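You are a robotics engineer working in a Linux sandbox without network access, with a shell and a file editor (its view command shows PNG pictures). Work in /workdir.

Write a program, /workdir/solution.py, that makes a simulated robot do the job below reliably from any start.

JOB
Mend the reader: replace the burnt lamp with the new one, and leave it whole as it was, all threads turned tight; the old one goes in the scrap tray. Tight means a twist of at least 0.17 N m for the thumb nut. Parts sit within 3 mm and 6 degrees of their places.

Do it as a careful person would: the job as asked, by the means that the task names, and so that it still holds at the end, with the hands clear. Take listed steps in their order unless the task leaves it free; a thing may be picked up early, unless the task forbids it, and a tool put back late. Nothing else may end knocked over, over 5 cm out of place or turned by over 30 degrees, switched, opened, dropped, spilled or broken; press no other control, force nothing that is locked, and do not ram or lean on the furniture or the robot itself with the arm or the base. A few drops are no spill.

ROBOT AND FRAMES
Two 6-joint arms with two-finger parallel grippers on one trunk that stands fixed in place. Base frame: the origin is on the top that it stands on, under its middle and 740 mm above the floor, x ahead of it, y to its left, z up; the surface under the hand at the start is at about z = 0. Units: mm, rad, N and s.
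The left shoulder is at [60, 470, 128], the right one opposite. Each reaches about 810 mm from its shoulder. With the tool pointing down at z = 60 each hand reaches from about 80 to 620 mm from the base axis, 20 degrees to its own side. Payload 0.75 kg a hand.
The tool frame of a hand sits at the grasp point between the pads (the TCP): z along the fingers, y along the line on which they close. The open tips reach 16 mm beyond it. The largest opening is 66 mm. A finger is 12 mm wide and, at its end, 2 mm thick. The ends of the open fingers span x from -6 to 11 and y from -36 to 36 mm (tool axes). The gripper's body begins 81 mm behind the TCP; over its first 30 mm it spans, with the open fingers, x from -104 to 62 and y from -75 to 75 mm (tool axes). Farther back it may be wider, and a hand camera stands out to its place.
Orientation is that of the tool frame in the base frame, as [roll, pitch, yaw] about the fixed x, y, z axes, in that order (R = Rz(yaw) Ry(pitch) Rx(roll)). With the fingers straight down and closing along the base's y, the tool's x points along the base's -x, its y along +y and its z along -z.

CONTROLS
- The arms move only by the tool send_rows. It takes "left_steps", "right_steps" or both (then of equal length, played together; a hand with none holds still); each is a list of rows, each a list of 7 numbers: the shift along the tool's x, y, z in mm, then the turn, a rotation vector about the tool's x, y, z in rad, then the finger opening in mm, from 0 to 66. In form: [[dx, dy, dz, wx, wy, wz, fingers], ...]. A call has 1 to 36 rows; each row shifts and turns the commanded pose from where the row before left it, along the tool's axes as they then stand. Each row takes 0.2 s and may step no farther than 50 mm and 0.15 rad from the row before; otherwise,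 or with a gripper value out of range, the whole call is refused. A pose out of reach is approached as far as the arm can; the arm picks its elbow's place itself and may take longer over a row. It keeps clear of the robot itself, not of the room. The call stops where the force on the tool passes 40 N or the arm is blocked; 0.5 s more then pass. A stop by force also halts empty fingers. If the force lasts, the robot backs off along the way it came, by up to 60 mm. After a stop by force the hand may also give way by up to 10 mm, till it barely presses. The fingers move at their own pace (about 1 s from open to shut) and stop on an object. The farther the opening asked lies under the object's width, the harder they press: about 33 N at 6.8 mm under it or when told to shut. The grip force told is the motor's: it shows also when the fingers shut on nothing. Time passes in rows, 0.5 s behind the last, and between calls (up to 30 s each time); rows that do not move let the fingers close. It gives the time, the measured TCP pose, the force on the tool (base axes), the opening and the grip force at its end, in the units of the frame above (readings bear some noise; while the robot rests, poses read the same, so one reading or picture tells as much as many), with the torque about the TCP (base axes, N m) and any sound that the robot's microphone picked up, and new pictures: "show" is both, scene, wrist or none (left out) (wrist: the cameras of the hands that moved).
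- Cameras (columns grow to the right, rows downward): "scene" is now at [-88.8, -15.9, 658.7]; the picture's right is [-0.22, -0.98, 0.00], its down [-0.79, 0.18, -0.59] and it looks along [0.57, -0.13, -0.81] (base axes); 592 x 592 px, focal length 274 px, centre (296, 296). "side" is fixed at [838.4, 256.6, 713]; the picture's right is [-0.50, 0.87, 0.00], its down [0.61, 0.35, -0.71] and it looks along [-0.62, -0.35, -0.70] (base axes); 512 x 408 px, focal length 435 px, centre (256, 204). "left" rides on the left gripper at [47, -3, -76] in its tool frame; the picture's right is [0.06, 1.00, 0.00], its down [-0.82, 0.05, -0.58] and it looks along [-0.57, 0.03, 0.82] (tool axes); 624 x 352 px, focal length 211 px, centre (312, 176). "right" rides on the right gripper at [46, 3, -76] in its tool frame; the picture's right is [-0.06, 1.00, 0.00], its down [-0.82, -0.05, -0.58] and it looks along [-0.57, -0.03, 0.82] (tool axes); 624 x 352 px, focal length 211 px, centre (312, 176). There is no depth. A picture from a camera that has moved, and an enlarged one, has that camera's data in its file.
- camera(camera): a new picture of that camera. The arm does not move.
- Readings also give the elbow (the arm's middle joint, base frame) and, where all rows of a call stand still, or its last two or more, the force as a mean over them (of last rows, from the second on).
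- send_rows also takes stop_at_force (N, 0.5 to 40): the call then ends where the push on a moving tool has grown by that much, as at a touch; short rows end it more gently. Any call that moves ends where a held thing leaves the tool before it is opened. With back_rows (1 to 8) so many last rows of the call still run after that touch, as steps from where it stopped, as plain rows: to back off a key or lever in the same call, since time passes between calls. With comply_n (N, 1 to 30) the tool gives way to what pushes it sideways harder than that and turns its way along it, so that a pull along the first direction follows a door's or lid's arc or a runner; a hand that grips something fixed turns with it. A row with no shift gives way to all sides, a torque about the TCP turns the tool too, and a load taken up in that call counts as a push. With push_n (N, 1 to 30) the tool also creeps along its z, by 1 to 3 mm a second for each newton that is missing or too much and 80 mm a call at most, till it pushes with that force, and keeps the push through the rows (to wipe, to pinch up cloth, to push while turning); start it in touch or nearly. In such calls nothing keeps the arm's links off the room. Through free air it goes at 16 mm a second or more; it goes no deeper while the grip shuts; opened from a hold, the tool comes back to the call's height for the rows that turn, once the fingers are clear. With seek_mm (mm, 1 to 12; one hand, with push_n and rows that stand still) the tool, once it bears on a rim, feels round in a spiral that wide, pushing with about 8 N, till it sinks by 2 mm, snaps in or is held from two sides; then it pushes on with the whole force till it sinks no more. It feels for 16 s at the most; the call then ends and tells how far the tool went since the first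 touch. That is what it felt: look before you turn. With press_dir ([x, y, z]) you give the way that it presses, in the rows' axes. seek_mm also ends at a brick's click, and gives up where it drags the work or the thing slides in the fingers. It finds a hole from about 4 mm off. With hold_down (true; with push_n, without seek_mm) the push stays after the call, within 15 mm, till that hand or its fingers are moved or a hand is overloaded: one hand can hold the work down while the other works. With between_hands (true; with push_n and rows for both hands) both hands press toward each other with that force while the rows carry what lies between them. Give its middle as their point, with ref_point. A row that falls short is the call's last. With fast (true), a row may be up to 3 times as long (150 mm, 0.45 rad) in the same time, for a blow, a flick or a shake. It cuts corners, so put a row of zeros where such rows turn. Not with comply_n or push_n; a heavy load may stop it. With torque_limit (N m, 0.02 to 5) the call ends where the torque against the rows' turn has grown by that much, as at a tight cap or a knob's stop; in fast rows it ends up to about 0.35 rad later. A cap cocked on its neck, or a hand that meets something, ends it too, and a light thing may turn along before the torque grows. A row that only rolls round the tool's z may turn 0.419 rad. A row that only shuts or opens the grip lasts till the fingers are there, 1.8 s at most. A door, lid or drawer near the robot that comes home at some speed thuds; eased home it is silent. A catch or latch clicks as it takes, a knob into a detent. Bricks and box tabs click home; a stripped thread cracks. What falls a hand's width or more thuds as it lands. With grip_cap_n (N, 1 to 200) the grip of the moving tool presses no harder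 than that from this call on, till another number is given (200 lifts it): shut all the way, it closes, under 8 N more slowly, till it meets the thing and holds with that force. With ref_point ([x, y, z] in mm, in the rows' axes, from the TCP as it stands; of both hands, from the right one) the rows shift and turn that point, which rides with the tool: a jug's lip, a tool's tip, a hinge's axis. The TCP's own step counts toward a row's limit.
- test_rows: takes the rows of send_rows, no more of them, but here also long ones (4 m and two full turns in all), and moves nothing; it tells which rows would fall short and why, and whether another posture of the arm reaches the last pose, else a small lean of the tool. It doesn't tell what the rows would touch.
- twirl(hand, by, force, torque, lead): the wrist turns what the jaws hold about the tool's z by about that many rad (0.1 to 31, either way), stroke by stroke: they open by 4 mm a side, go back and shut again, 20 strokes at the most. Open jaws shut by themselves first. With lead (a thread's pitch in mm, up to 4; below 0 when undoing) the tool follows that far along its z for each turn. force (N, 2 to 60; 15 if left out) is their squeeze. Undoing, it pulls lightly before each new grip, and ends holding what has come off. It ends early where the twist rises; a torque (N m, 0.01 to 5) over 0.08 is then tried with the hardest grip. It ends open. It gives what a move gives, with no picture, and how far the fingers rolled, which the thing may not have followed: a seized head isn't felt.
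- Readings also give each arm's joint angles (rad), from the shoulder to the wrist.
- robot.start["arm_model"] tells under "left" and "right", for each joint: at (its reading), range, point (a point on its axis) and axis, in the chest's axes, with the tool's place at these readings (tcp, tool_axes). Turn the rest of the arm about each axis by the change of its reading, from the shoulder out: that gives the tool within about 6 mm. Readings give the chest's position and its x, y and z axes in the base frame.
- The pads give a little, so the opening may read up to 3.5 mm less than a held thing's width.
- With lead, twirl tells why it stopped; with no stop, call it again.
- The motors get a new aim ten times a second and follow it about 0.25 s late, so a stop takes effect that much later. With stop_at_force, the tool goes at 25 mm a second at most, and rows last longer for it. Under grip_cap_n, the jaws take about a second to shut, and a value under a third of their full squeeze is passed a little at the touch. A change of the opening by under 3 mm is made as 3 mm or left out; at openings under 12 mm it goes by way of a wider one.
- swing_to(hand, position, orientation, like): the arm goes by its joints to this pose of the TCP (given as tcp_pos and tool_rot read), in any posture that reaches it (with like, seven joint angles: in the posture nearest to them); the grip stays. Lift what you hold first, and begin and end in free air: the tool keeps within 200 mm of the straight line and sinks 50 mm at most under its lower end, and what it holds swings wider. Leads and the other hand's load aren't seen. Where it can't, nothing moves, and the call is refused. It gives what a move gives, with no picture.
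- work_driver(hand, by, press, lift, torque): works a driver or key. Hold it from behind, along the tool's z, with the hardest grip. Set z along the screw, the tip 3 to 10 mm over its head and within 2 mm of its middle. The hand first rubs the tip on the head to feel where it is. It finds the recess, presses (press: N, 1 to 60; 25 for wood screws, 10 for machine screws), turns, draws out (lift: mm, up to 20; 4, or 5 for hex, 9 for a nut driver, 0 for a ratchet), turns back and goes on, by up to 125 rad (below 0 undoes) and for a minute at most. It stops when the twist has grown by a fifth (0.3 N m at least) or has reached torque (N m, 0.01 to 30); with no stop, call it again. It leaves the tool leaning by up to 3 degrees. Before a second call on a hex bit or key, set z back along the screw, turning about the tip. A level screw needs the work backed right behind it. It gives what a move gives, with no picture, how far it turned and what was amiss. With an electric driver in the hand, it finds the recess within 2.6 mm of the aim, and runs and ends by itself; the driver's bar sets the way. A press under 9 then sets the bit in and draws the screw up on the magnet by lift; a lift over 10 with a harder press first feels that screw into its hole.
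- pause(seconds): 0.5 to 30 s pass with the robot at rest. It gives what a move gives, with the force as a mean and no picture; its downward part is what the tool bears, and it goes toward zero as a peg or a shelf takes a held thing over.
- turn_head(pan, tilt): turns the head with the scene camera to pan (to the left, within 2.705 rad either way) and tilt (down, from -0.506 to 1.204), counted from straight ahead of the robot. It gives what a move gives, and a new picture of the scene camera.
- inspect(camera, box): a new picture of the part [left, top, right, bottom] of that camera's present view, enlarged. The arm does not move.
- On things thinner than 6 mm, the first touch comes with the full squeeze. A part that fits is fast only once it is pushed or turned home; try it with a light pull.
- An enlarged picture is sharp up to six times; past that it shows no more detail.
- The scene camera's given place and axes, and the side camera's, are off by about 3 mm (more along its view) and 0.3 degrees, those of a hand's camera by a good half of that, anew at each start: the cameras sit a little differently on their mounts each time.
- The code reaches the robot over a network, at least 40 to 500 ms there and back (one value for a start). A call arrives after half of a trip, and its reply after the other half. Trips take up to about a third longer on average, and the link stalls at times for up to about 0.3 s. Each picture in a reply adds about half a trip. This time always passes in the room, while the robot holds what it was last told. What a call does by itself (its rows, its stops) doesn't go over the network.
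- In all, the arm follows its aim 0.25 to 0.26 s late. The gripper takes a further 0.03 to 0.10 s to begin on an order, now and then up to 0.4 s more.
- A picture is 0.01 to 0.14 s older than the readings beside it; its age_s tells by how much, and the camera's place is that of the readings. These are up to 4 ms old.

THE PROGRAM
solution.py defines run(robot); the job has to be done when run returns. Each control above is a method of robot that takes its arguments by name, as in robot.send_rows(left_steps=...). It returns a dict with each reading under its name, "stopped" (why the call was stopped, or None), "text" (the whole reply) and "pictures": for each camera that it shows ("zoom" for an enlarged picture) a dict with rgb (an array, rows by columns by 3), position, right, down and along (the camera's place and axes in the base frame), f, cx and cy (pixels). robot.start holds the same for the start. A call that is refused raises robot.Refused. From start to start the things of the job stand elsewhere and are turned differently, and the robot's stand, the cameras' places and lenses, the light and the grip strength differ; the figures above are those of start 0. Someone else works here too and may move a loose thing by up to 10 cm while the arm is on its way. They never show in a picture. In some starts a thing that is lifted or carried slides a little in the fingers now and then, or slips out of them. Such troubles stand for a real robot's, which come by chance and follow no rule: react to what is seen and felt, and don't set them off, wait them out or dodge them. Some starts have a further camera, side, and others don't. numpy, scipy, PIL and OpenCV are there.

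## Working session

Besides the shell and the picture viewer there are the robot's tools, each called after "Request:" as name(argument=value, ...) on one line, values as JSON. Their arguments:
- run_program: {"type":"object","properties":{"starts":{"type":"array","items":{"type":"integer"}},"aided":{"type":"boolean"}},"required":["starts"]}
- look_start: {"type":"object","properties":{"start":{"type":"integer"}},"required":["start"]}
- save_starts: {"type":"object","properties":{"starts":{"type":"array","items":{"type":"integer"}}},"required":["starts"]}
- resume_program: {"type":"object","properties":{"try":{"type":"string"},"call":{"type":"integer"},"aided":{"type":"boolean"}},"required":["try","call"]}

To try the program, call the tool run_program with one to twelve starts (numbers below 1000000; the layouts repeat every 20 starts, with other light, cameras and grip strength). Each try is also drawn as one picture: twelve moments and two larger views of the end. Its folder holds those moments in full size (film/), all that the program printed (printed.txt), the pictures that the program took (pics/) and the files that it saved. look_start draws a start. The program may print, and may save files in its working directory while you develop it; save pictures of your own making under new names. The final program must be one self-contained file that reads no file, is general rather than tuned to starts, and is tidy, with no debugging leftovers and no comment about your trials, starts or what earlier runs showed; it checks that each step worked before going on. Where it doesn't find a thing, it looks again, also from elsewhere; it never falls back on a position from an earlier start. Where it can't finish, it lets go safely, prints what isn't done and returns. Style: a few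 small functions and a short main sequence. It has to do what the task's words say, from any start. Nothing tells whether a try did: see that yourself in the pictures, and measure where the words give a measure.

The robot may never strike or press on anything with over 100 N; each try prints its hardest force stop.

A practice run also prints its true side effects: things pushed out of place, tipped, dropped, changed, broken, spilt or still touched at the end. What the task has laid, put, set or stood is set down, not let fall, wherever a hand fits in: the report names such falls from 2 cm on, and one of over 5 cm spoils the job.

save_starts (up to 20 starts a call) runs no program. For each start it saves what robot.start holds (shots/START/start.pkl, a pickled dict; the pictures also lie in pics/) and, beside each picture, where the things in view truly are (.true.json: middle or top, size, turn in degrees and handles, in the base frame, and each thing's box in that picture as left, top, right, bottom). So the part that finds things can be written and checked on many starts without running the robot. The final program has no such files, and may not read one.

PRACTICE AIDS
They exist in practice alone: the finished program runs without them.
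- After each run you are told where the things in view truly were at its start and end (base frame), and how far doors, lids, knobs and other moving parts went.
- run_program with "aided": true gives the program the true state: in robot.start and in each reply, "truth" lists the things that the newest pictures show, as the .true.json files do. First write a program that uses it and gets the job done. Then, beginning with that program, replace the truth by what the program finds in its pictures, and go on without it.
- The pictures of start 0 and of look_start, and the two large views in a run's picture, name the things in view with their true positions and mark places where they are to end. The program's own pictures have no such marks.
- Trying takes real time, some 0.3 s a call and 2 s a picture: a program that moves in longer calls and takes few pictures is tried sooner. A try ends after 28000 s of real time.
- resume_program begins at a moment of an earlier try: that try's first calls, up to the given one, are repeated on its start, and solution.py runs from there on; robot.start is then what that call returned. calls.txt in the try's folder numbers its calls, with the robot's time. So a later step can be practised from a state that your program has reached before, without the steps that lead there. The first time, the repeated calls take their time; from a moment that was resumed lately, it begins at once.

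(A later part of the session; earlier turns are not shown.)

```bash
cd /workdir && cat src/p1* src/p2*
```

```text
"""Mends the reader: nuts, cover and diffuser come off, the lamp is changed, and all goes back on.

The things are found by fitting their outlines to pictures. Each arm first looks at the reader from
several sides to learn how its true pose differs from its readings. Units: mm, rad, N.
"""
import contextlib
import itertools

import cv2
import numpy as np
from scipy.optimize import least_squares
from scipy.spatial.transform import Rotation


class Failed(Exception):
    """A step that went wrong."""


# ---------------------------------------------------------------- poses

UP = np.array([0.0, 0.0, 1.0])
BASE = np.eye(4)
inv = np.linalg.inv


def pose(position=(0, 0, 0), turn=(0, 0, 0)):
    """A 4 x 4 pose from a position and a rotation vector or matrix."""
    result = np.eye(4)
    result[:3, :3] = turn if np.ndim(turn) == 2 else Rotation.from_rotvec(turn).as_matrix()
    result[:3, 3] = position
    return result


def upright(position=(0, 0, 0), yaw=0.0):
    return pose(position, yaw * UP)


def hand_at(position, yaw=0.0, lean=0.0):
    """The pose of a tool that points down, or leans about the line on which it closes."""
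    return upright(position, yaw) @ pose(turn=(0, np.pi + lean, 0))


def six(frame):
    """Position and rotation vector of a pose."""
    return np.r_[frame[:3, 3], Rotation.from_matrix(frame[:3, :3]).as_rotvec()]


def nudged(frame, step):
    """The pose shifted and turned along its own axes."""
    return frame @ pose(step[:3], step[3:])


def raised(frame, height):
    return pose(height * UP) @ frame


def backed(tool, distance):
    """A tool's pose drawn back along its fingers."""
    return tool @ pose(-distance * UP)


def turned(frame, period=np.pi / 12):
    """The pose turned by all multiples of the period."""
    return [frame @ upright(yaw=yaw) for yaw in np.arange(0, 2 * np.pi - 1e-6, period)]


def gap(a, b):
    """The shift and turn, in base axes, that take pose b to pose a."""
    return np.r_[a[:3, 3] - b[:3, 3], Rotation.from_matrix(a[:3, :3] @ b[:3, :3].T).as_rotvec()]


def carry(frame, points):
    return np.asarray(points, float) @ frame[:3, :3].T + frame[:3, 3]


def yaw_of(frame):
    return np.arctan2(-frame[0, 1], frame[1, 1])


def wrapped(angle, period=2 * np.pi):
    return (angle + period / 2) % period - period / 2


def norm(vectors):
    return np.linalg.norm(vectors, axis=-1)


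def lattice(xs, ys, zs):
    return np.stack(np.meshgrid(xs, ys, zs, indexing="ij"), -1).reshape(-1, 3).astype(float)


def either_way(span, step):
    """Even steps from -span to span."""
    return np.arange(-(span // step), span // step + 1) * step


def slopes(function, at, step=1e-5):
    base = function(at)
    return np.array([function(at + step * axis) - base for axis in np.eye(len(at))]).T / step


# ---------------------------------------------------------------- fitting outlines to pictures
# An outline is a table of edge points: place, outward normal, tangent, outward change of colour, and the
# side it shows on (1: towards the camera, -1: away from it, 0: all round).

PLACE, OUT, TANGENT, CHANGE, SIDE = slice(0, 3), slice(3, 6), slice(6, 9), slice(9, 13), 13
# Changes of colour, as weights on red, green, blue and the distance from grey.
LIGHTER, REDDER, GREENER, GAUDIER, ANY = np.array([[1 / 3, 1 / 3, 1 / 3, 0], [1, -1, 0, 0], [-1, 1.5, -0.5, 0],
                                                   [0, 0, 0, 1], [0, 0, 0, 0]])


def rim(radius, z, change, side=0, count=48):
    """The outline of a level circle."""
    angle = np.arange(count) * 2 * np.pi / count
    out = np.c_[np.cos(angle), np.sin(angle), np.zeros(count)]
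    return np.c_[z * UP + radius * out, out, np.cross(UP, out), np.tile([*change, side], (count, 1))]


def line(start, end, out, change, side=0, count=24):
    """The outline of a straight edge."""
    tangent = np.subtract(end, start) / norm(np.subtract(end, start))
    return np.c_[np.linspace(start, end, count), np.tile([*out, *tangent, *change, side], (count, 1))]


def oblong(half, z, change, side=0, count=24):
    """The outline of a level rectangle, less its corners."""
    outs = np.array([[1, 0, 0], [0, 1, 0], [-1, 0, 0], [0, -1, 0]])
    return np.vstack([line(*((out + end * np.cross(UP, out)) * [*half, 0] + z * UP for end in (-0.88, 0.88)),
                           out, change, side, count) for out in outs])


def placed(frame, edges):
    """The outline carried into another frame."""
    turn = frame[:3, :3].T
    return np.c_[carry(frame, edges[:, PLACE]), edges[:, OUT] @ turn, edges[:, TANGENT] @ turn, edges[:, CHANGE.start:]]


class View:
    """A picture with its camera, shrunk to a focal length of `f` at most; `hidden` tells which rays from the
    camera the fingers block."""

    def __init__(self, picture, hidden=None, f=np.inf):
        scale = min(1, f / picture["f"])
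        rgb = cv2.resize(picture["rgb"].astype(np.float32), None, fx=scale, fy=scale, interpolation=cv2.INTER_AREA)
        rgb, self.size = cv2.GaussianBlur(rgb, (0, 0), 0.7), np.array(rgb.shape[1::-1])
        self.image = np.dstack([rgb, abs(rgb @ GREENER[:3])]).astype(np.float32)
        self.f, self.centre = scale * picture["f"], scale * np.array([picture["cx"], picture["cy"]]) - 0.5
        axes = Rotation.from_matrix(np.c_[picture["right"], picture["down"], picture["along"]])
        self.given = self.camera = pose(picture["position"], axes.as_matrix())
        self.hidden = hidden

    def pixels(self, points, frame=BASE):
        rays = carry(inv(self.camera) @ frame, points)
        return self.f * rays[..., :2] / np.maximum(rays[..., 2:], 1e-3) + self.centre

    def shows(self, pixels):
        inside = ((pixels > 2) & (pixels < self.size - 3)).all(-1)
        if self.hidden is None:
            return inside
        return inside & ~self.hidden(np.insert((pixels - self.centre) / self.f, 2, 1.0, axis=-1))

    def colours(self, pixels):
        return cv2.remap(self.image, pixels.astype(np.float32), None, cv2.INTER_LINEAR, borderMode=cv2.BORDER_REPLICATE)

    def box_round(self, points):
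        """The part of the picture that holds the points, for an enlargement."""
        at = self.pixels(points)
        span = self.size * np.clip(((np.ptp(at, axis=0) + 24) / self.size).max(), 1 / 6, 1)
        corner = np.clip((at.min(0) + at.max(0) - span) / 2, 0, self.size - span)
        return [int(edge) for edge in (*corner, *(corner + span))]


def strength(step, edges):
    """How well steps of colour (sample, edge point, channel) match what each edge point expects."""
    either = np.hypot(step @ LIGHTER, 2 * step @ GREENER)
    return np.where(edges[:, CHANGE].any(-1), (step * edges[:, CHANGE]).sum(-1), either)


def on_show(view, points, edges):
    """Which edge points, at these places, lie on the side where they show."""
    sight = view.camera[:3, 3] - points
    return (edges[:, SIDE] == 0) | ((sight * edges[:, OUT]).sum(-1) * edges[:, SIDE] > 0.02 * norm(sight))


def find(view, edges, spots, turns, blur):
    """Tries an outline at all spots and turns, to within `blur` mm. Gives the best pose and its score, up to 1."""
    best, best_score = BASE, -1.0
    for turn, some in itertools.product(turns, np.array_split(spots, len(spots) // 4000 + 1)):
        outline = placed(turn, edges)
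        points = some[:, None] + outline[:, PLACE]
        inner, outer = (view.pixels(points + way * blur * outline[:, OUT]) for way in (-1, 1))
        facing = on_show(view, points, outline)
        counted = facing & view.shows(outer) & view.shows(inner)
        match = np.tanh(strength(view.colours(outer) - view.colours(inner), edges) / 20)
        scores = (match * counted).sum(1) / np.maximum(counted.sum(1), 0.6 * facing.sum(1) + 1)
        if scores.max() > best_score:
            best, best_score = pose(some[scores.argmax()]) @ turn, scores.max()
    return best, best_score


def visible(view, frame, edges, solids):
    """The edge points that the camera sees; solids are upright cylinders (x, y, radius, top)."""
    there = placed(frame, edges)
    keep = on_show(view, there[:, PLACE], there) & view.shows(view.pixels(there[:, PLACE]))
    points = edges[:, PLACE]
    sight = carry(inv(frame), view.camera[:3, 3]) - points
    for x, y, radius, top in solids:
        reach = (top - points[:, 2]) / sight[:, 2]
        nearest = (([x, y] - points[:, :2]) * sight[:, :2]).sum(1) / norm(sight[:, :2]) ** 2
        passes = points[:, :2] + np.clip(nearest, 0, reach)[:, None] * sight[:, :2]
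        keep &= (top - points[:, 2] < 1) | (norm(passes - [x, y]) > radius + 0.7)
    return edges[keep]


def find_edges(view, frame, edges, reach):
    """Looks up to `reach` pixels across each edge point: found places, normals, and which were found."""
    at = view.pixels(edges[:, PLACE], frame)
    along, outward = (view.pixels(edges[:, PLACE] + 0.1 * edges[:, way], frame) - at for way in (TANGENT, OUT))
    normal = np.c_[along[:, 1], -along[:, 0]] / norm(along)[:, None]
    normal *= np.sign((outward * normal).sum(1))[:, None]
    offsets = np.arange(-reach - 1, reach + 1.1, 0.5)
    colours = view.colours(at + offsets[:, None, None] * normal)
    power = strength(colours[2:] - colours[:-2], edges)
    best = np.argmax(power[1:-1], axis=0) + 1
    a, b, c = (power[best + k, np.arange(len(best))] for k in (-1, 0, 1))
    offset = offsets[best + 1] + np.clip(0.25 * (a - c) / np.minimum(a - 2 * b + c, -1e-6), -1, 1)
    return at + offset[:, None] * normal, normal, (b >= a) & (b >= c) & (b > 2)


def fit_outline(view, guess, edges, solids, spread, reaches=(6, 4, 3, 2, 2)):
    """Fits a thing's pose to the picture; `spread` is the covariance of the guess along its own axes.
    Gives the pose, the information that the picture holds on it, and the share of edge points that match."""
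    step, prior = np.zeros(6), inv(spread)
    for reach in reaches:
        seen = visible(view, nudged(guess, step), edges, solids)
        if len(seen) < 15:
            return guess, np.zeros((6, 6)), 0.0
        at, normal, found = find_edges(view, nudged(guess, step), seen, reach)

        def misses(s):
            return ((view.pixels(seen[:, PLACE], nudged(guess, s)) - at) * normal).sum(1)

        slope = slopes(misses, step)
        for _ in range(5):
            miss = misses(step)
            weight = found / (1 + (miss * 5 / reach) ** 2)
            information = slope.T @ (weight[:, None] * slope)
            step = step - np.linalg.solve(information + prior, slope.T @ (weight * miss) + prior @ step)
    return nudged(guess, step), information, np.mean(found & (abs(miss) < 1))
```

```bash
cd /workdir && cat src/p3* src/p4*
```

```text
# ---------------------------------------------------------------- the things of the job

STUDS = np.array([(-47, 47, 0), (47, -47, 0), (47, 47, 0), (-47, -47, 0)])
BOARD, COVER_TOP, STUD_TOP, READER_TOP = 58, 88, 100, 104
RING_HEIGHT, TRAY_FLOOR = 12, 4


class Thing:
    """A box with rounded corners whose pose is that of its foot. `width` and `grip` tell where the fingers
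    take it, and it is sought in steps of `grain`. Its outline is the same again after a turn by `period`."""

    def __init__(self, name, height, radius=0, half=(0, 0), edges=(), solids=(), width=0, grip=19, grain=3,
                 period=0, entry=0, diodes=0, sag=0, lean=0, level=0, hollow=False, slants=(), at=None):
        self.name, self.height, self.radius, self.half = name, height, radius, np.array(half)
        self.edges, self.solids, self.period = np.vstack(edges) if len(edges) else None, solids, period
        self.width, self.grip, self.grain, self.lean, self.hollow = width, grip, grain, lean, hollow
        self.entry, self.diodes, self.sag, self.level = entry, diodes, sag, level
        self.slants = [grasp for slant in slants for grasp in turned(slant, np.pi)]
        self.pose, self.lost_at, self.forms = at, None, [self]

    @property
    def position(self):
        return self.pose[:3, 3]

    @property
    def extent(self):
        return norm(self.half) + self.radius

    def lost(self, how):
        """Counts it as lost from its pose, and gives the failure to raise."""
        self.pose, self.lost_at = None, self.pose
        return Failed(f"the {self.name} {how}")

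    def aside(self, points):
        """How far points lie outside its walls."""
        local = carry(inv(self.pose), points)
        over = abs(local[..., :2] - [self.lean, 0] * local[..., 2:]) - self.half
        return norm(np.maximum(over, 0)) + np.minimum(over.max(-1), 0) - self.radius

    def distance(self, points):
        aside = self.aside(points)
        return np.maximum(abs(aside) if self.hollow else aside, points[..., 2] - self.position[2] - self.height)

    def underside(self):
        """Points round its foot, in its own frame."""
        out = rim(1, 0, ANY, count=16)[:, OUT]
        return out * self.radius + np.clip(3 * out, -1, 1) * [*self.half, 0]

    def search(self, view, spots, yaws=None):
        """The likeliest pose in the view at which it stands on one of the spots."""
        turn = self.grain / self.extent
        yaws = np.arange(0, self.period + 1e-6, turn) if yaws is None else yaws
        few = self.edges[::len(self.edges) // 64 + 1]
        guess = find(view, few, spots, [upright(yaw=yaw) for yaw in yaws], self.grain)[0]
        steps = either_way(3, 1) / 3
        turns = [upright(yaw=yaw_of(guess) + step * turn) for step in (steps if self.period else [0])]
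        return find(view, self.edges, guess[:3, 3] + self.grain * lattice(steps, steps, [0]), turns, self.grain / 2)[0]

    def fit(self, view, guess, rise=4.0, posts=()):
        """Its pose as it stands upright about at the guess, within `rise` mm of that height; None if it does not."""
        spread = np.diag([5, 5, rise, 0.02, 0.02, 0.1 if self.period else 1e-4]) ** 2
        tops = [(carry(inv(guess), post.position + post.height * UP), post.radius) for post in posts]
        solids = [*self.solids, *((x, y, radius, top) for (x, y, top), radius in tops)]
        seen, _, share = fit_outline(view, guess, self.edges, solids, spread)
        if share > 0.55:
            return upright(seen[:3, 3], yaw_of(self.by_diodes(view, seen, solids)))

    def by_diodes(self, view, frame, solids=()):
        """Its frame, turned by the least angle that puts its yellow diodes, if any, where they belong."""
        if not self.diodes:
            return frame
        ring = visible(view, frame, rim(22, self.height, ANY, count=240), solids)
        blue = view.colours(view.pixels(ring[None, :, PLACE], frame))[0, :, 2]
        wave = (blue.mean() - blue) @ np.exp(1j * self.diodes * np.arctan2(ring[:, 1], ring[:, 0]))
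        return frame @ upright(yaw=np.angle(wave) / self.diodes)


def new_nut(number):
    change = LIGHTER + GAUDIER
    edges = [rim(12.2, 14.3, change, -1, 64), rim(12.2, 4.7, change, 1, 64), rim(3.27, 15, LIGHTER, -1, 16)]
    return Thing(f"thumb nut {number}", 15, 12.3, edges=edges, width=24, grip=21, grain=2.5, entry=9,
                 level=COVER_TOP + 3)


def new_cover():
    edges = [rim(23, 46, -REDDER), rim(16.33, 46, REDDER, count=36), rim(24, 46, LIGHTER, -1), oblong((60, 60), 30, ANY)]
    return Thing("cover", 46, half=(60, 60), edges=edges, solids=[(0, 0, 24, 46)], width=48, grip=49.5, grain=5,
                 period=np.pi / 2, entry=20, sag=0.012, level=BOARD)


def new_upturned_cover():
    """The cover as it lies on its back; a slanting hand takes it by a wall."""
    edges = [oblong((60, 60), 46, GAUDIER - LIGHTER / 2, -1), oblong((57, 57), 46, LIGHTER), rim(16.33, 19, LIGHTER)]
    slants = [turn @ hand_at((28 * way, 58.5, 42), lean=way * np.pi / 4) for turn in turned(BASE, np.pi / 2) for way in (-1, 1)]
    return Thing("upturned cover", 46, half=(60, 60), edges=edges, width=3, grain=5, period=np.pi / 2, sag=0.012, slants=slants)


def new_standing_cover():
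    """The cover as it stands on a wall with its collar towards x; a slanting hand takes it by the collar."""
    edges = [placed(pose((-8, 0, 0)), oblong((15, 60), 120, ANY))]
    return Thing("standing cover", 120, half=(23, 60), edges=edges, width=48, period=2 * np.pi, sag=0.012,
                 slants=[hand_at((26.3, 0, 65.3), lean=np.pi / 4)])


def new_reader():
    """The reader's body, with the outline that it has when it is closed."""
    edges = [placed(pose(BOARD * UP), new_cover().edges)]
    nut = np.vstack([rim(12.23, 14.7, LIGHTER, -1, 40), rim(3.27, 15, LIGHTER, -1, 12)])
    edges += [placed(pose(stud + COVER_TOP * UP), nut) for stud in STUDS]
    solids = [(0, 0, 24, READER_TOP)] + [(x, y, 12.3, COVER_TOP + 15) for x, y, _ in STUDS]
    return Thing("reader", BOARD, half=(61, 61), edges=edges, solids=solids, grain=5, period=np.pi / 2)


def reader_posts(frame):
    """The lens barrel and the studs."""
    return [Thing("lens", READER_TOP, 15.5, at=frame)] + [Thing("stud", STUD_TOP, 3, at=frame @ pose(stud)) for stud in STUDS]


def new_ring(name, change, level, side=0, diodes=0):
    """A lamp or the diffuser; `change` is how the colour changes from it to its surroundings, on that side."""
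    edges = [rim(27.95, RING_HEIGHT, change, side, 64), rim(15.5, RING_HEIGHT, -change, count=36)]
    return Thing(name, RING_HEIGHT, 28, edges=edges, width=55, grip=20, entry=40, diodes=diodes, level=level)


def new_tray():
    edges = [oblong((69.5, 54.5), 29.5, -REDDER, -1, 14), oblong((67.5, 52.5), 1, -REDDER, 1, 14)]
    return Thing("scrap tray", 30, half=(70, 55), edges=edges, grain=7, period=np.pi, hollow=True)


def new_leaflet():
    """The leaflet with the room behind it."""
    lean = np.tan(np.radians(30))
    up = np.array([lean, 0, 1]) / np.hypot(lean, 1)
    low, high = (np.array([[-100 + lean * z, y, z] for y in (-210, 210)]) for z in (3, 265))
    edges = [line(*low, -up, -LIGHTER, count=16), line(*high, up, -LIGHTER, count=16),
             line(low[0], high[0], (0, -1, 0), -LIGHTER, count=14), line(low[1], high[1], (0, 1, 0), -LIGHTER, count=14)]
    return Thing("leaflet", 265, half=(100, 215), edges=edges, grain=12, period=2 * np.pi, lean=lean)


def robot_body(arms):
    """The robot's own fixed parts, as things to keep clear of."""
    parts = [Thing("mast", 700, 26, at=pose((-5, 0, 0))), Thing("mast foot", 75, 50, at=BASE)]
    for arm in arms:
        foot = pose((*arm.shoulder[:2], 0))
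        parts += [Thing("shoulder", 200, 70, at=foot), Thing("arm foot", 40, 108, at=foot)]
    return parts


def gripper_points(opening):
    """Points on the underside of a gripper and round its wrist, in its tool frame."""
    fingers = [(x * (1 + back / 32), side * (opening / 2 + y * (2 + 0.55 * back)), 16 - back)
               for back in range(0, 91, 10) for x in (-7, 0, 9) for y in (0, 1) for side in (-1, 1)]
    return np.vstack([fingers, lattice((-30, 0, 30), either_way(75, 15), (-81,)),
                      lattice(range(-104, -30, 15), (-30, 0, 30), (-81,)), lattice((25, 48, 70), (-25, 0, 25), (-62, -100)),
                      rim(50, -200, ANY, count=8)[:, PLACE]])


# ---------------------------------------------------------------- one arm

JOINTS = [0, 1, 3, 4, 5, 6]
STICTION = np.array([4, 11, 7, 2.2, 1.5, 4]) / 1000
# How far the arm may differ from its readings: joint zeros, sag of shoulder and elbow, the stand's
# place, the camera's place and turn on its mount, and the joints' scale.
DOUBT = np.r_[[0.04] * 6, 0.01, 0.01, 8, 8, 8, 2, 2, 2, [0.003] * 3, [0.01] * 6]
VIEW_NOISE = np.diag([0.15] * 3 + [0.001] * 3) ** 2
WEIGHT = np.array([1, 1, 1, 100, 100, 100])
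TIPS, OPEN, WRIST_STOP, STRETCHED = 16, 66.0, 2.9, 0.4


class Arm:
    """Moves one soft arm to true poses; it learns how they differ from its readings by looking at the reader."""

    def __init__(self, robot, side):
        self.robot, self.side = robot, side
        model = robot.start["arm_model"][side]
        chest = np.array(robot.start["chest position"]).round()
        self.home = np.array(model["at"])[JOINTS]
        self.axes = np.array(model["axis"])[JOINTS] / norm(model["axis"])[JOINTS, None]
        self.pivots = np.array(model["point"])[JOINTS] + chest
        self.home_tool = pose(model["tcp"] + chest, Rotation.from_matrix(np.transpose(model["tool_axes"])).as_matrix())
        self.shoulder, self.spin = self.pivots[1], np.sign(self.axes[5, 2])
        self.errors, self.doubt, self.sightings = np.zeros(len(DOUBT)), np.diag(DOUBT ** 2), []
        self.stiction, self.opening = STICTION, OPEN
        self.load, self.held, self.load_width = None, None, 0
        self.note(robot.start)
        self.whole = View(robot.start["pictures"][side])
        self.mount = inv(self.read) @ self.whole.given
        self.lens_z = self.mount[2, 3]
        self.aim = self.q + self.sag(self.q)

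    # ------------------------------------------------------------ where it is

    def forward(self, q):
        """The tool's pose and Jacobian at the joint angles q."""
        frame, axes, pivots = BASE, [], []
        turns = Rotation.from_rotvec(self.axes * (q - self.home)[:, None]).as_matrix()
        for axis, pivot, turn in zip(self.axes, self.pivots, turns):
            axes.append(frame[:3, :3] @ axis)
            pivots.append(carry(frame, pivot))
            frame = frame @ pose(pivot - turn @ pivot, turn)
        frame = frame @ self.home_tool
        return frame, np.c_[np.cross(axes, frame[:3, 3] - pivots), axes].T

    def levers(self, q):
        """How far the tool lies out from the shoulder and from the elbow, in half metres."""
        return -self.forward(q)[1][2, 1:3] / 500

    def sag(self, q):
        """How far the aim must lie from q to hold the arm there."""
        return np.r_[0, -(0.018 + (self.load.sag if self.load else 0)) * self.levers(q), 0, 0, 0]

    def true(self, q, errors=None):
        """The tool's true pose at the joint readings q."""
        e = self.errors if errors is None else errors
        off = e[:6] + np.r_[0, e[6:8] * self.levers(q), 0, 0, 0] + e[17:] * (q - self.home)
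        return pose(e[8:11]) @ self.forward(q + off)[0]

    def lens(self, errors=None):
        """The camera's true pose in the tool frame."""
        return nudged(BASE, (self.errors if errors is None else errors)[11:17]) @ self.mount

    def eye(self, q, errors=None):
        return self.true(q, errors) @ self.lens(errors)

    @property
    def tool(self):
        return self.true(self.q)

    def outward(self, position):
        """How far out from the shoulder a place lies, and in which direction."""
        x, y = np.moveaxis(position[..., :2] - self.shoulder[:2], -1, 0)
        return np.hypot(x, y), np.arctan2(y, x)

    def overreach(self, frame):
        """How much farther out a pose lies than the arm reaches with ease, as a shift."""
        wrist = carry(frame, -200 * UP)
        distance, heading = self.outward(wrist)
        return carry(upright(yaw=heading), [max(0, distance - np.sqrt(590 ** 2 - (wrist[2] - self.shoulder[2]) ** 2)), 0, 0])

    def reaches(self, position, z):
        return not self.overreach(hand_at([*position[:2], z])).any()

    def in_reach(self, frame):
        return pose(-self.overreach(frame)) @ frame

    def outline(self):
        """Points on the underside of the gripper and of its load, in the tool frame."""
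        return np.vstack([gripper_points(self.width)] + ([carry(self.held, self.load.underside())] if self.load else []))

    def sweep(self, start, end):
        """About the poses that the tool passes between two others."""
        turn = wrapped(self.outward(end[:3, 3])[1] - self.outward(start[:3, 3])[1])
        turn += self.spin * (self.roll_for(end) - self.roll_for(start))
        lean = six(inv(upright(yaw=turn) @ start) @ end)[3:]
        return [pose((1 - s) * start[:3, 3] + s * end[:3, 3], (upright(yaw=s * turn) @ start @ pose(turn=s * lean))[:3, :3])
                for s in np.linspace(0, 1, 25)]

    def roll_for(self, goal):
        """About the wrist's roll that a pose calls for."""
        return self.spin * wrapped(yaw_of(goal) - self.outward(goal[:3, 3])[1])

    def solve(self, goal):
        """The joint readings at which the tool is truly at the goal. At full stretch it leans a little to get there."""
        q, weight = np.r_[self.q[:5], self.roll_for(goal)], np.array([1, 1, 1, 30, 30, 30])
        for _ in range(60):
            jacobian, miss = self.forward(q)[1] * weight[:, None], gap(goal, self.true(q)) * weight
            step = np.linalg.solve(jacobian, miss)
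            if q[2] + step[2] < STRETCHED:
                system = np.r_[jacobian, 1e4 * np.eye(6)[2:3]]
                step = np.linalg.lstsq(system, np.r_[miss, 1e4 * (STRETCHED - q[2])], rcond=None)[0]
            if norm(step) < 1e-5:
                break
            q += step * min(1, 0.2 / abs(step).max())
        if norm(miss) > 2:
            raise Failed(f"the {self.side} arm does not reach {goal[:3, 3].round()}")
        return np.r_[q[:5], np.clip(wrapped(q[5]), -3.03, 3.03)]

    def joints_at(self, read):
        """The joint readings, made finer by a read pose of the tool."""
        frame, jacobian = self.forward(self.q)
        weight = np.array([1, 1, 1, 200, 200, 200])
        system = np.r_[jacobian * weight[:, None], 50 * np.eye(6)]
        return self.q + np.linalg.lstsq(system, np.r_[gap(read, frame) * weight, np.zeros(6)], rcond=None)[0]

    def note(self, reply):
        self.reply = reply
        self.read = pose(reply[self.side + "_tcp_pos"], Rotation.from_euler("xyz", reply[self.side + "_tool_rot"]).as_matrix())
        self.q = np.array(reply[self.side + "_joint angles"])[JOINTS]
        self.q = self.joints_at(self.read)
        self.width = reply[self.side + "_grip_width"]
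        self.twist = reply[self.side + "_ft_torque"][2]

    # ------------------------------------------------------------ what it sees

    def behind_fingers(self, rays):
        lens, half = self.lens(), self.width / 2
        rays = rays @ lens[:3, :3].T
        to_tips = (TIPS - lens[2, 3]) / np.maximum(rays[..., 2], 1e-3)
        x = lens[0, 3] + rays[..., 0] * to_tips
        y = lens[1, 3] + rays[..., 1] * np.minimum(to_tips, (lens[0, 3] + 14) / np.maximum(-rays[..., 0], 1e-3))
        return (abs(y) > half - 2) & (x < 9 - 0.12 * (abs(y) - half))

    def picture(self, points=None):
        """A new view from the hand's camera, placed where the camera truly is; enlarged round the points, if given."""
        if points is None:
            view = View(self.robot.camera(camera=self.side)["pictures"][self.side], self.behind_fingers)
        else:
            self.whole.camera = self.eye(self.q)
            picture = self.robot.inspect(camera=self.side, box=self.whole.box_round(points))["pictures"]["zoom"]
            view = View(picture, self.behind_fingers, 3.5 * norm(points - self.whole.camera[:3, 3]).mean())
        view.q = self.joints_at(view.given @ inv(self.mount))
        view.camera = self.eye(view.q)
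        return view

    def measure_fingers(self):
        """Learns from the apparent spacing of the open fingertips how far behind them the camera sits."""
        edges = np.vstack([line((-2, y, TIPS), (7, y, TIPS), (0, -np.sign(y), 0), LIGHTER) for y in (-OPEN / 2, OPEN / 2)])
        view = self.picture(carry(self.tool, lattice((-8, 13), (-40, 40), [TIPS])))
        view.camera, view.hidden = self.lens(), None
        guess = find(view, edges, lattice(either_way(6, 1), either_way(6, 0.5), either_way(8, 1)), [BASE], 0.7)[0]
        seen, _, share = fit_outline(view, guess, edges, (), np.diag([0.01, 3, 3, 1e-4, 1e-4, 1e-4]) ** 2)
        if share > 0.7:
            self.lens_z = view.camera[2, 3] - seen[2, 3]
        return share > 0.7

    def measure_load(self):
        """Learns how the load sits in the fingers now."""
        thing, turn = self.load, np.kron(np.eye(2), self.held[:3, :3])
        view = self.picture(carry(self.tool @ self.held, thing.edges[:, PLACE]))
        view.camera = self.lens()
        spots = self.held[:3, 3] + lattice(either_way(8, 1), [0], either_way(6, 1))
        turns = [pose(turn=self.held[:3, :3]) @ upright(yaw=yaw) for yaw in either_way(0.2 * bool(thing.period), 0.025)]
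        guess = find(view, thing.edges, spots, turns, 1.5)[0]
        spread = turn.T @ np.diag([3, 1, 2, 0.002, 0.002, 0.02 if thing.period else 1e-4]) ** 2 @ turn
        seen, _, share = fit_outline(view, guess, thing.edges, thing.solids, spread)
        if share > 0.45:
            self.held = thing.by_diodes(view, seen)

    def calibrate(self, view, thing, start, reaches):
        """Refines the arm's errors by a view of a thing whose pose is known. Tells if the outline matched."""
        frame = thing.pose
        lever = slopes(lambda e: six(inv(frame) @ view.camera @ inv(self.eye(view.q, e)) @ frame), self.errors)
        noise = slopes(lambda s: six(inv(frame) @ view.camera @ inv(nudged(view.camera, s)) @ frame), np.zeros(6))
        noise = noise @ VIEW_NOISE @ noise.T
        spread = lever @ self.doubt @ lever.T + noise
        seen, information, share = fit_outline(view, start, thing.edges, thing.solids, spread, reaches)
        if share > 0.6:
            sizes, directions = np.linalg.eigh(np.linalg.solve(np.eye(6) + information @ noise, information))
            self.sightings.append((view.q, inv(seen) @ view.camera, frame, (directions * np.sqrt(abs(sizes))).T))
            self.refit()
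        return share > 0.6

    def refit(self):
        def misses(scaled):
            e = scaled * DOUBT
            views = [weight @ six(camera @ inv(self.eye(q, e)) @ frame) for q, camera, frame, weight in self.sightings]
            return np.concatenate([scaled, [(self.lens(e)[2, 3] - self.lens_z) / 0.1], *views])

        best = least_squares(misses, self.errors / DOUBT, max_nfev=5)
        self.errors, self.doubt = best.x * DOUBT, inv(best.jac.T @ best.jac) * np.outer(DOUBT, DOUBT)

    # ------------------------------------------------------------ how it moves

    def send(self, steps, **options):
        """Plays steps of the aim. Gives the reason if the robot stopped them."""
        rows = [[*map(float, step), float(self.opening)] for step in steps]
        for first in range(0, len(rows), 36):
            self.note(self.robot.send_rows(**{self.side + "_steps": rows[first:first + 36]}, **options))
            if self.reply["stopped"]:
                self.aim = self.q + self.sag(self.q)
                break
        if self.load and self.width < self.load_width - 6:
            raise self.unload().lost("slipped from the fingers")
        return self.reply["stopped"]

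    def way(self, start, end, shares):
        """Poses along the straight way between two postures."""
        a, b = self.forward(start)[0][:3, 3], self.forward(end)[0][:3, 3]
        return [pose(a + s * (b - a), self.forward(start + s * (end - start))[0][:3, :3]) for s in shares]

    def steps(self, aim, pace):
        """Moves the aim smoothly, by about `pace` mm a row, and gives the steps."""
        start, self.aim = self.aim, aim
        sample = self.way(start, aim, np.linspace(0, 1, 9))
        length, turn = sum(norm(gap(b, a).reshape(2, 3)) for a, b in zip(sample, sample[1:]))
        shares = np.linspace(0, 1, int(max(length / pace, turn / 0.095)) + 2)
        path = self.way(start, aim, shares - 0.4 * np.sin(2 * np.pi * shares) / (2 * np.pi))
        return [six(inv(a) @ b) for a, b in zip(path, path[1:])]

    def drive(self, target, pace=30, press=False):
        """Takes up the joints' friction, moves to the joint readings, and slackens unless it is to press."""
        slack = np.sign(target - self.q) * (abs(target - self.q) > 0.0006) * self.stiction
        steps = self.steps(self.q + self.sag(self.q) + slack, 30) + self.steps(target + self.sag(target) + slack, pace)
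        steps += [np.zeros(6)] * 2 + ([] if press else self.steps(target + self.sag(target), 30))
        stopped = self.send(steps)
        if stopped:
            raise Failed(f"the {self.side} arm was stopped: {stopped}")

    def go(self, goal, within=np.inf, pace=30):
        """Takes the tool to a true pose in free air; with `within` (mm) it goes on till it is that near."""
        goal = self.true(self.solve(goal))
        miss = gap(goal, self.tool)
        for near in within * np.linspace(1, 2.5, 16):
            target = self.trimmed(miss) if norm(miss * WEIGHT) < 4 else self.solve(goal)
            way = np.sign(target - self.q) * (abs(target - self.q) > 0.0006)
            self.drive(target, pace)
            miss = gap(goal, self.tool)
            if norm(miss[:3]) > 20:
                raise Failed(f"the {self.side} arm fell short of {goal[:3, 3].round()}")
            short = (target - self.q) * way
            self.aim = self.aim - 0.3 * short * way
            self.stiction = np.clip(self.stiction + 0.15 * short, 0.5 * STICTION, 2 * STICTION)
            if norm(miss[:3] * [1, 1, 0.6]) < near and norm(miss[3:]) < 0.01 * near:
                break

    def trimmed(self, miss):
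        """Joint readings that make up for a small miss with little motion."""
        jacobian = self.forward(self.q)[1] * WEIGHT[:, None]
        return self.q + np.linalg.solve(jacobian.T @ jacobian + 30 ** 2 * np.eye(6), jacobian.T @ (miss * WEIGHT))

    def lower(self, goal, beyond):
        """Sinks to the goal, and at most `beyond` mm past it, till the tool bears on something.
        Gives how far above the goal that was."""
        for height in np.arange(self.tool[2, 3] - goal[2, 3] - 2.3, -beyond - 2.3, -2.3):
            before = self.tool[2, 3]
            self.drive(self.solve(raised(goal, height)), pace=2, press=True)
            lag = self.tool[2, 3] - goal[2, 3] - height
            if lag > (4 if before - self.tool[2, 3] < 0.6 else 6.5) or self.reply[self.side + "_force"][2] > 20:
                break
        return self.tool[2, 3] - goal[2, 3]

    def relax(self):
        """Stops pressing."""
        self.drive(self.q)

    def roll(self, angle, step=0.41, **options):
        """Turns the wrist alone, anticlockwise as seen from above. Gives the reason if the robot stopped it."""
        count = int(abs(angle) / step) + 1
        self.aim = self.aim + np.r_[np.zeros(5), self.spin * angle]
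        return self.send([np.r_[np.zeros(5), -angle / count]] * count, **options)

    def roll_to(self, angle, **options):
        return self.roll(angle - self.spin * self.aim[5], **options)

    def fingers(self, opening):
        self.opening = min(opening, OPEN)
        self.send([np.zeros(6)] * 2)

    def grip(self, thing):
        self.fingers(0)
        if abs(self.width - thing.width) > 4:
            self.fingers(thing.width + 18)
            raise thing.lost("is not between the fingers")

    def take(self, thing):
        """Counts the gripped thing as the load."""
        self.load, self.held, self.load_width, thing.pose = thing, inv(self.tool) @ thing.pose, thing.width, None

    def unload(self):
        """Counts the load as standing where it is, and gives it."""
        thing, there, self.load = self.load, self.tool @ self.held, None
        thing.pose = upright(there[:3, 3], yaw_of(there))
        return thing
```

```bash
cd /workdir && cat src/p5*
```

```text
# ---------------------------------------------------------------- finding and moving things

MARGIN = 15
LEANS = (0, 0.12, -0.12, 0.25, -0.25)
OFFSETS = np.vstack([np.zeros((2, 3))] + [size * rim(1, 0, ANY, count=6)[[0, 3, 1, 4, 2, 5], OUT] for size in (1.5, 3)])
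# Views of the reader, from an arm's shoulder: ahead of it, aside of it, height, and turn of the hand.
VIEWPOINTS = [(-20, 0, 200, 0), (0, 0, 170, 1.4), (0, 0, 170, -1.4), (50, 50, 160, 0.8), (50, -50, 160, -0.8),
              (-70, 0, 160, 0)]


def field(step, near=0, far=500, side=620):
    """Spots on the table ahead of the robot."""
    return lattice(np.arange(near, far, step), either_way(side, step), [0])


class Bench:
    """The things on the table and the two arms that move them."""

    def __init__(self, robot):
        self.robot = robot
        self.arms = [Arm(robot, "left"), Arm(robot, "right")]
        self.leaflet, self.reader, self.tray, self.cover = new_leaflet(), new_reader(), new_tray(), new_cover()
        self.new_lamp = new_ring("new lamp", -LIGHTER, BOARD, side=-1, diodes=12)
        self.burnt_lamp = new_ring("burnt lamp", ANY, BOARD)
        self.diffuser = new_ring("diffuser", -REDDER, BOARD + RING_HEIGHT)
        self.nuts, self.posts = [new_nut(number + 1) for number in range(4)], []
        self.covers = [new_upturned_cover(), new_standing_cover(), self.cover]
        for form in self.covers:
            form.forms = [self.cover, self.covers[0]]
        self.things = robot_body(self.arms) + [self.leaflet, self.reader, self.tray, *self.covers, self.new_lamp,
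                                               self.burnt_lamp, self.diffuser, *self.nuts]

    def others(self, but=None):
        return [thing for thing in self.things + self.posts if thing.pose is not None and thing is not but]

    def distances(self, points, but=None):
        return np.array([thing.distance(points) for thing in self.others(but)])

    def seat(self, z, stud=(0, 0, 0)):
        """A place on the reader."""
        return self.reader.pose @ pose(z * UP + stud)

    # ------------------------------------------------------------ ways

    def route(self, arm, goal):
        """The lowest way up, across and down to the goal that keeps clear of all things, else the clearest."""
        start, outline, best = arm.tool, arm.outline(), (-np.inf, [])
        lowest = max(start[2, 3], goal[2, 3])
        for height in np.arange(lowest, max(lowest + 1, 300), 8):
            a, b = (arm.in_reach(raised(end, height - end[2, 3])) for end in (start, goal))
            for stops in ([a, b], [a, pose(a[:3, 3], b[:3, :3]), b], [a, pose(b[:3, 3], a[:3, :3]), b]):
                passed = [carry(frame, outline) for leg in zip(stops, stops[1:]) for frame in arm.sweep(*leg)]
                clearance = self.distances(np.vstack(passed)).min()
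                if clearance > MARGIN:
                    return stops
                if clearance > best[0] + 1:
                    best = clearance, stops
        if best[0] < 0:
            raise Failed(f"the {arm.side} arm has no clear way to {goal[:3, 3].round()}")
        return best[1]

    def follow(self, arm, goal):
        for stop in self.route(arm, goal) + [goal]:
            if norm(gap(stop, arm.tool) * [1, 1, 1, 100, 100, 100]) > 3:
                arm.go(stop)

    def rest(self, arm):
        """Takes the hand up and to its own side."""
        spot = np.array([arm.shoulder[0] + 240, 0.83 * arm.shoulder[1], 240])
        if norm(arm.tool[:3, 3] - spot) > 40:
            self.follow(arm, hand_at(spot, arm.outward(spot)[1]))

    def travel(self, arm, goal):
        """Takes the hand to the goal, or as near as it reaches with ease, with the other hand out of the way."""
        self.rest(self.arms[arm is self.arms[0]])
        self.follow(arm, arm.in_reach(goal))

    def viewpoint(self, arm, centre, ahead, aside, z, turn):
        spot = carry(upright(centre * [1, 1, 0], arm.outward(centre)[1]), [ahead, aside, z])
        self.travel(arm, hand_at(spot, arm.outward(spot)[1] + turn))
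        if not arm.load and arm.opening < OPEN:
            arm.fingers(OPEN)

    def hover(self, arm, thing):
        self.viewpoint(arm, thing.position, -20, 0, thing.height + 130, 0)

    # ------------------------------------------------------------ looking

    def resting_places(self, thing):
        """The spots where a thing may stand: on the table, or at its level on the reader."""
        spots, size = field(thing.grain), 0.7 * (thing.radius + thing.half.min())
        if thing.level:
            spots[self.reader.aside(spots) < 0, 2] = thing.level
        for other in self.others(thing):
            if other.extent > 0.9 * thing.extent:
                spots = spots[(other.distance(spots) > size) | (abs(spots[:, 2] - other.position[2]) > 8)]
        return spots

    def overview(self, tilt=1.05):
        for arm in self.arms:
            self.rest(arm)
        return View(self.robot.turn_head(pan=0, tilt=tilt)["pictures"]["scene"])

    def enlarged(self, whole, points):
        return View(self.robot.inspect(camera="scene", box=whole.box_round(points))["pictures"]["zoom"])

    def seek_leaflet(self):
        """Finds the leaflet, which stands behind the work and must not be touched."""
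        leaflet = self.leaflet
        for tilt in (1.05, 0.8, 0.6):
            if leaflet.pose is None:
                whole = self.overview(tilt)
                guess = leaflet.search(whole, field(leaflet.grain, 300, 800, 460), either_way(0.8, 0.04))
                leaflet.pose = leaflet.fit(whole, guess, 1)

    def seek_from_above(self, thing, spots, tilt):
        """Looks for a thing on the spots with the head's camera. Gives its pose, or None."""
        whole = self.overview(tilt)
        guess = thing.search(self.enlarged(whole, spots), spots)
        return thing.fit(self.enlarged(whole, carry(guess, lattice((-90, 90), (-90, 90), (0, thing.height)))), guess, 1)

    def seek_by_hand(self, thing, spots, centre):
        """Looks for a thing on the spots with the hands' cameras, from round the centre. Gives its pose, or None."""
        arms = [arm for arm in self.arms if arm.outward(centre)[0] < 700]
        for place in ((0, 0, 210, 0), (60, 80, 210, -0.8), (60, -80, 210, 0.8), (-60, 0, 210, 0)):
            for arm in sorted(arms, key=lambda arm: arm.outward(centre)[0]):
                self.viewpoint(arm, centre, *place)
                guess = thing.search(arm.picture(), spots)
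                seen = thing.fit(arm.picture(carry(guess, thing.underside())), guess)
                if seen is not None:
                    return seen

    def seek(self, thing, last, first_span=np.inf):
        """Finds a thing in one of its forms, first within a span of its last pose and then anywhere, with the turn
        nearest to that pose's."""
        thing.pose, centre = None, last[:3, 3]
        for (span, tilt), form in itertools.product(((first_span, 1.05), (np.inf, 1.2)), thing.forms):
            spots = self.resting_places(form)
            spots = spots[norm((spots - centre)[:, :2]) < span]
            seen = self.seek_from_above(form, spots, tilt)
            seen = self.seek_by_hand(form, spots, centre) if seen is None else seen
            if seen is not None:
                turn = wrapped(yaw_of(seen) - yaw_of(last), form.period or 2 * np.pi)
                form.pose, thing.lost_at = upright(seen[:3, 3], yaw_of(last) + turn), None
                return
        raise Failed(f"the {thing.name} is nowhere to be seen")

    def look(self, arm, thing, span):
        """Sees with the hand's camera where a thing stands, within `span` mm of where it should, or on something there."""
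        steps = either_way(span, thing.grain)
        view = arm.picture(thing.position + (thing.extent + span) * rim(1, 0, ANY)[:, OUT] + thing.height * UP)
        yaws = yaw_of(thing.pose) + (either_way(0.3, 0.06) if thing.period else np.zeros(1))
        load = [Thing("load", arm.load.height, arm.load.extent, at=arm.tool @ arm.held)] if arm.load else []
        for rise in (0, 13):
            guess = thing.search(view, thing.position + lattice(steps, steps, [rise]), yaws)
            seen = thing.fit(view, guess, posts=self.posts[:1] + load)
            if seen is not None:
                thing.pose = seen
                return
        raise thing.lost("is not where it was")

    def calibrate(self, arm):
        """Lets an arm learn its errors from views of the closed reader."""
        reader, measured = self.reader, arm.measure_fingers()
        for place in VIEWPOINTS:
            self.viewpoint(arm, reader.position, *place)
            measured = measured or arm.measure_fingers()
            view, steps = arm.picture(), either_way(12 if arm.sightings else 44, 2)
            spots = reader.position + lattice(steps, steps, [0])
            guess = find(view, reader.edges, spots, [pose(turn=reader.pose[:3, :3])], 2.5)[0]
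            if arm.calibrate(view, reader, guess, (8, 6, 4, 3, 2, 2)):
                arm.calibrate(arm.picture(carry(reader.pose, reader.edges[:, PLACE])), reader, reader.pose, (3, 2, 2))
        if len(arm.sightings) < 8:
            raise Failed(f"the {arm.side} camera does not show the reader")

    def survey(self):
        """Finds the things of the job and calibrates the arms."""
        self.seek_leaflet()
        self.seek(self.reader, pose(field(10).mean(0)))
        self.reader.pose[2, 3] = 0
        self.posts = reader_posts(self.reader.pose)
        self.cover.pose = self.burnt_lamp.pose = self.seat(BOARD)
        self.diffuser.pose = self.seat(BOARD + RING_HEIGHT)
        for nut, stud in zip(self.nuts, STUDS):
            nut.pose = self.seat(COVER_TOP, stud)
        for arm in self.arms:
            self.calibrate(arm)
        for thing in (self.tray, self.new_lamp):
            self.seek(thing, self.reader.pose)

    # ------------------------------------------------------------ choosing

    def free_spot(self, thing, arms):
        """A place on the table with room round it: on one arm's own side, or between two."""
        spots = field(10, 100, 440, 460)
        for arm in arms:
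            spots = spots[[arm.reaches(spot, 100) and arm.outward(spot)[0] > 230 for spot in spots]]
        if len(arms) == 1:
            spots = spots[spots[:, 1] * np.sign(arms[0].shoulder[1]) > 150]
        room = np.min([other.aside(spots) - (110 if other.position[2] + other.height > 50 else thing.extent + 35)
                       for other in self.others(thing)], axis=0)
        return pose(spots[np.argmax(np.minimum(room, 0) - 0.02 * norm(spots - self.reader.position))])

    def awkwardness(self, arm, thing, tool):
        """How cramped a hand is that holds a thing with this pose of the tool."""
        gaps = self.distances(carry(tool, gripper_points(min(thing.width + 16, OPEN))), thing).min(1)
        roll, overreach = abs(arm.roll_for(tool)), norm(arm.overreach(raised(tool, 20)))
        inward = max(arm.outward(backed(tool, 200)[:3, 3])[0] - arm.outward(tool[:3, 3])[0] - 60, 0)
        return (np.maximum(MARGIN - gaps, 0) ** 2).sum() + 2 * roll ** 2 + 1000 * (roll > 2.6) + 4 * overreach ** 2 + inward ** 2

    def choose_grasp(self, arm, thing, goals):
        """The tool's easiest pose for taking a thing up, and for leaving it at one of the goals."""
        def effort(grasp):
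            leave = min((self.awkwardness(arm, thing, goal @ grasp) for goal in goals), default=0)
            return self.awkwardness(arm, thing, thing.pose @ grasp) + leave + 200 * abs(grasp[2, 0])

        grasps = [turn @ hand_at((thing.grip - 11) * UP, lean=lean) @ pose(-11 * UP) for lean in LEANS for turn in turned(BASE)]
        return thing.pose @ min(grasps, key=effort)

    def choose_goal(self, arm, goals):
        """The goal at which the load is easiest to leave, and to take again if that needs a slanting hand."""
        def effort(goal):
            again = min((self.awkwardness(arm, arm.load, goal @ slant) for slant in arm.load.slants), default=0)
            return self.awkwardness(arm, arm.load, goal @ inv(arm.held)) + again

        return min(goals, key=effort)

    # ------------------------------------------------------------ picking and putting

    def nearest_arm(self, position):
        return min(self.arms, key=lambda arm: arm.outward(position)[0])

    def on_reader(self, frame):
        return self.reader.aside(frame[:3, 3]) < 0

    def clear_of_posts(self, frame):
        """How far a thing must rise from that pose to be free."""
        return READER_TOP + 3 - frame[2, 3] if self.on_reader(frame) else 15

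    def pick(self, arm, thing, goals=()):
        """Looks where the thing is now and takes it up, with a grasp that suits one of the goals."""
        arm.fingers(thing.width + 18)
        self.travel(arm, raised(self.choose_grasp(arm, thing, goals), 60))
        self.look(arm, thing, 25)
        grasp = inv(thing.pose) @ self.choose_grasp(arm, thing, goals)
        self.travel(arm, raised(thing.pose @ grasp, 60))
        arm.go(raised(thing.pose @ grasp, thing.height + TIPS - thing.grip + 8), 1.5)
        self.look(arm, thing, 6)
        arm.go(thing.pose @ grasp, 1)
        arm.grip(thing)
        rise = self.clear_of_posts(thing.pose)
        arm.take(thing)
        arm.go(raised(arm.tool, rise), pace=5)

    def let_go(self, arm):
        """Leaves the load where it bears, and sees that it stands there."""
        arm.relax()
        thing = arm.unload()
        arm.fingers(arm.load_width + 16)
        arm.go(backed(arm.tool, 18), pace=10)
        arm.go(arm.in_reach(backed(arm.tool, 35)))
        if arm.tool[2, 2] > -0.9:
            self.hover(arm, thing)
        self.look(arm, thing, 10)

    def put_down(self, arm, spot=None):
        """Sets the load down at the spot, or on a free part of the table."""
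        goal = self.choose_goal(arm, turned(self.free_spot(arm.load, [arm]) if spot is None else spot))
        self.travel(arm, raised(goal, 45) @ inv(arm.held))
        arm.go(raised(goal, 14) @ inv(arm.held), 3, pace=10)
        if arm.lower(goal @ inv(arm.held), 12) > 12:
            self.things.append(Thing("obstacle", 15, 15, at=goal))
            raise Failed(f"something is in the way of the {arm.load.name}")
        self.let_go(arm)

    def offer(self, arm, goal):
        """Lowers the load over the reader's posts, at the goal and then round it, till the caller is content.
        Yields how far above the goal it came to bear."""
        thing, free = arm.load, self.clear_of_posts(goal)
        self.travel(arm, raised(goal, free + 12) @ inv(arm.held))
        for offset in OFFSETS:
            arm.measure_load()
            seated = pose(offset) @ goal @ inv(arm.held)
            arm.go(raised(seated, free), 1.2, pace=10)
            arm.go(raised(seated, min(free, thing.entry)), 0.7, pace=5)
            yield arm.lower(seated, 3)
            arm.drive(arm.solve(raised(arm.tool, 6)), pace=3)
        raise Failed(f"the {thing.name} does not go into its place")

    def empty_hands(self):
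        """Sets down whatever the hands hold."""
        for arm in self.arms:
            if arm.load:
                self.put_down(arm)

    def free_fingers(self):
        """Opens the hands that carry nothing."""
        for arm in self.arms:
            if not arm.load:
                arm.relax()
                arm.fingers(arm.width + 20)

    def fetch(self, thing, place, goals=()):
        """Takes a thing up with an arm that reaches the place, by way of the table if need be. Gives that arm."""
        arm, taker = self.nearest_arm(thing.position), self.nearest_arm(place[:3, 3])
        if taker is not arm:
            if taker.reaches(thing.position, 100 + thing.position[2] / 2):
                arm = taker
            elif not arm.reaches(place[:3, 3], 100 + place[2, 3] / 2):
                self.pick(arm, thing)
                self.put_down(arm, self.free_spot(thing, self.arms))
                arm = taker
        self.pick(arm, thing, goals)
        return arm

    def set_aside(self, thing):
        self.put_down(self.fetch(thing, thing.pose))

    def install(self, thing, period):
        """Puts a thing in its place on the reader, turned by any multiple of the period."""
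        goals = turned(self.seat(thing.level), period)
        arm = self.fetch(thing, goals[0], goals)
        goal = self.choose_goal(arm, goals)
        for height in self.offer(arm, goal):
            if height < 2.5:
                break
        self.let_go(arm)
        shift, turn = norm(gap(thing.pose, goal).reshape(2, 3))
        if shift > 3 or turn > 0.07:
            raise Failed(f"the {thing.name} does not sit in its place")
```

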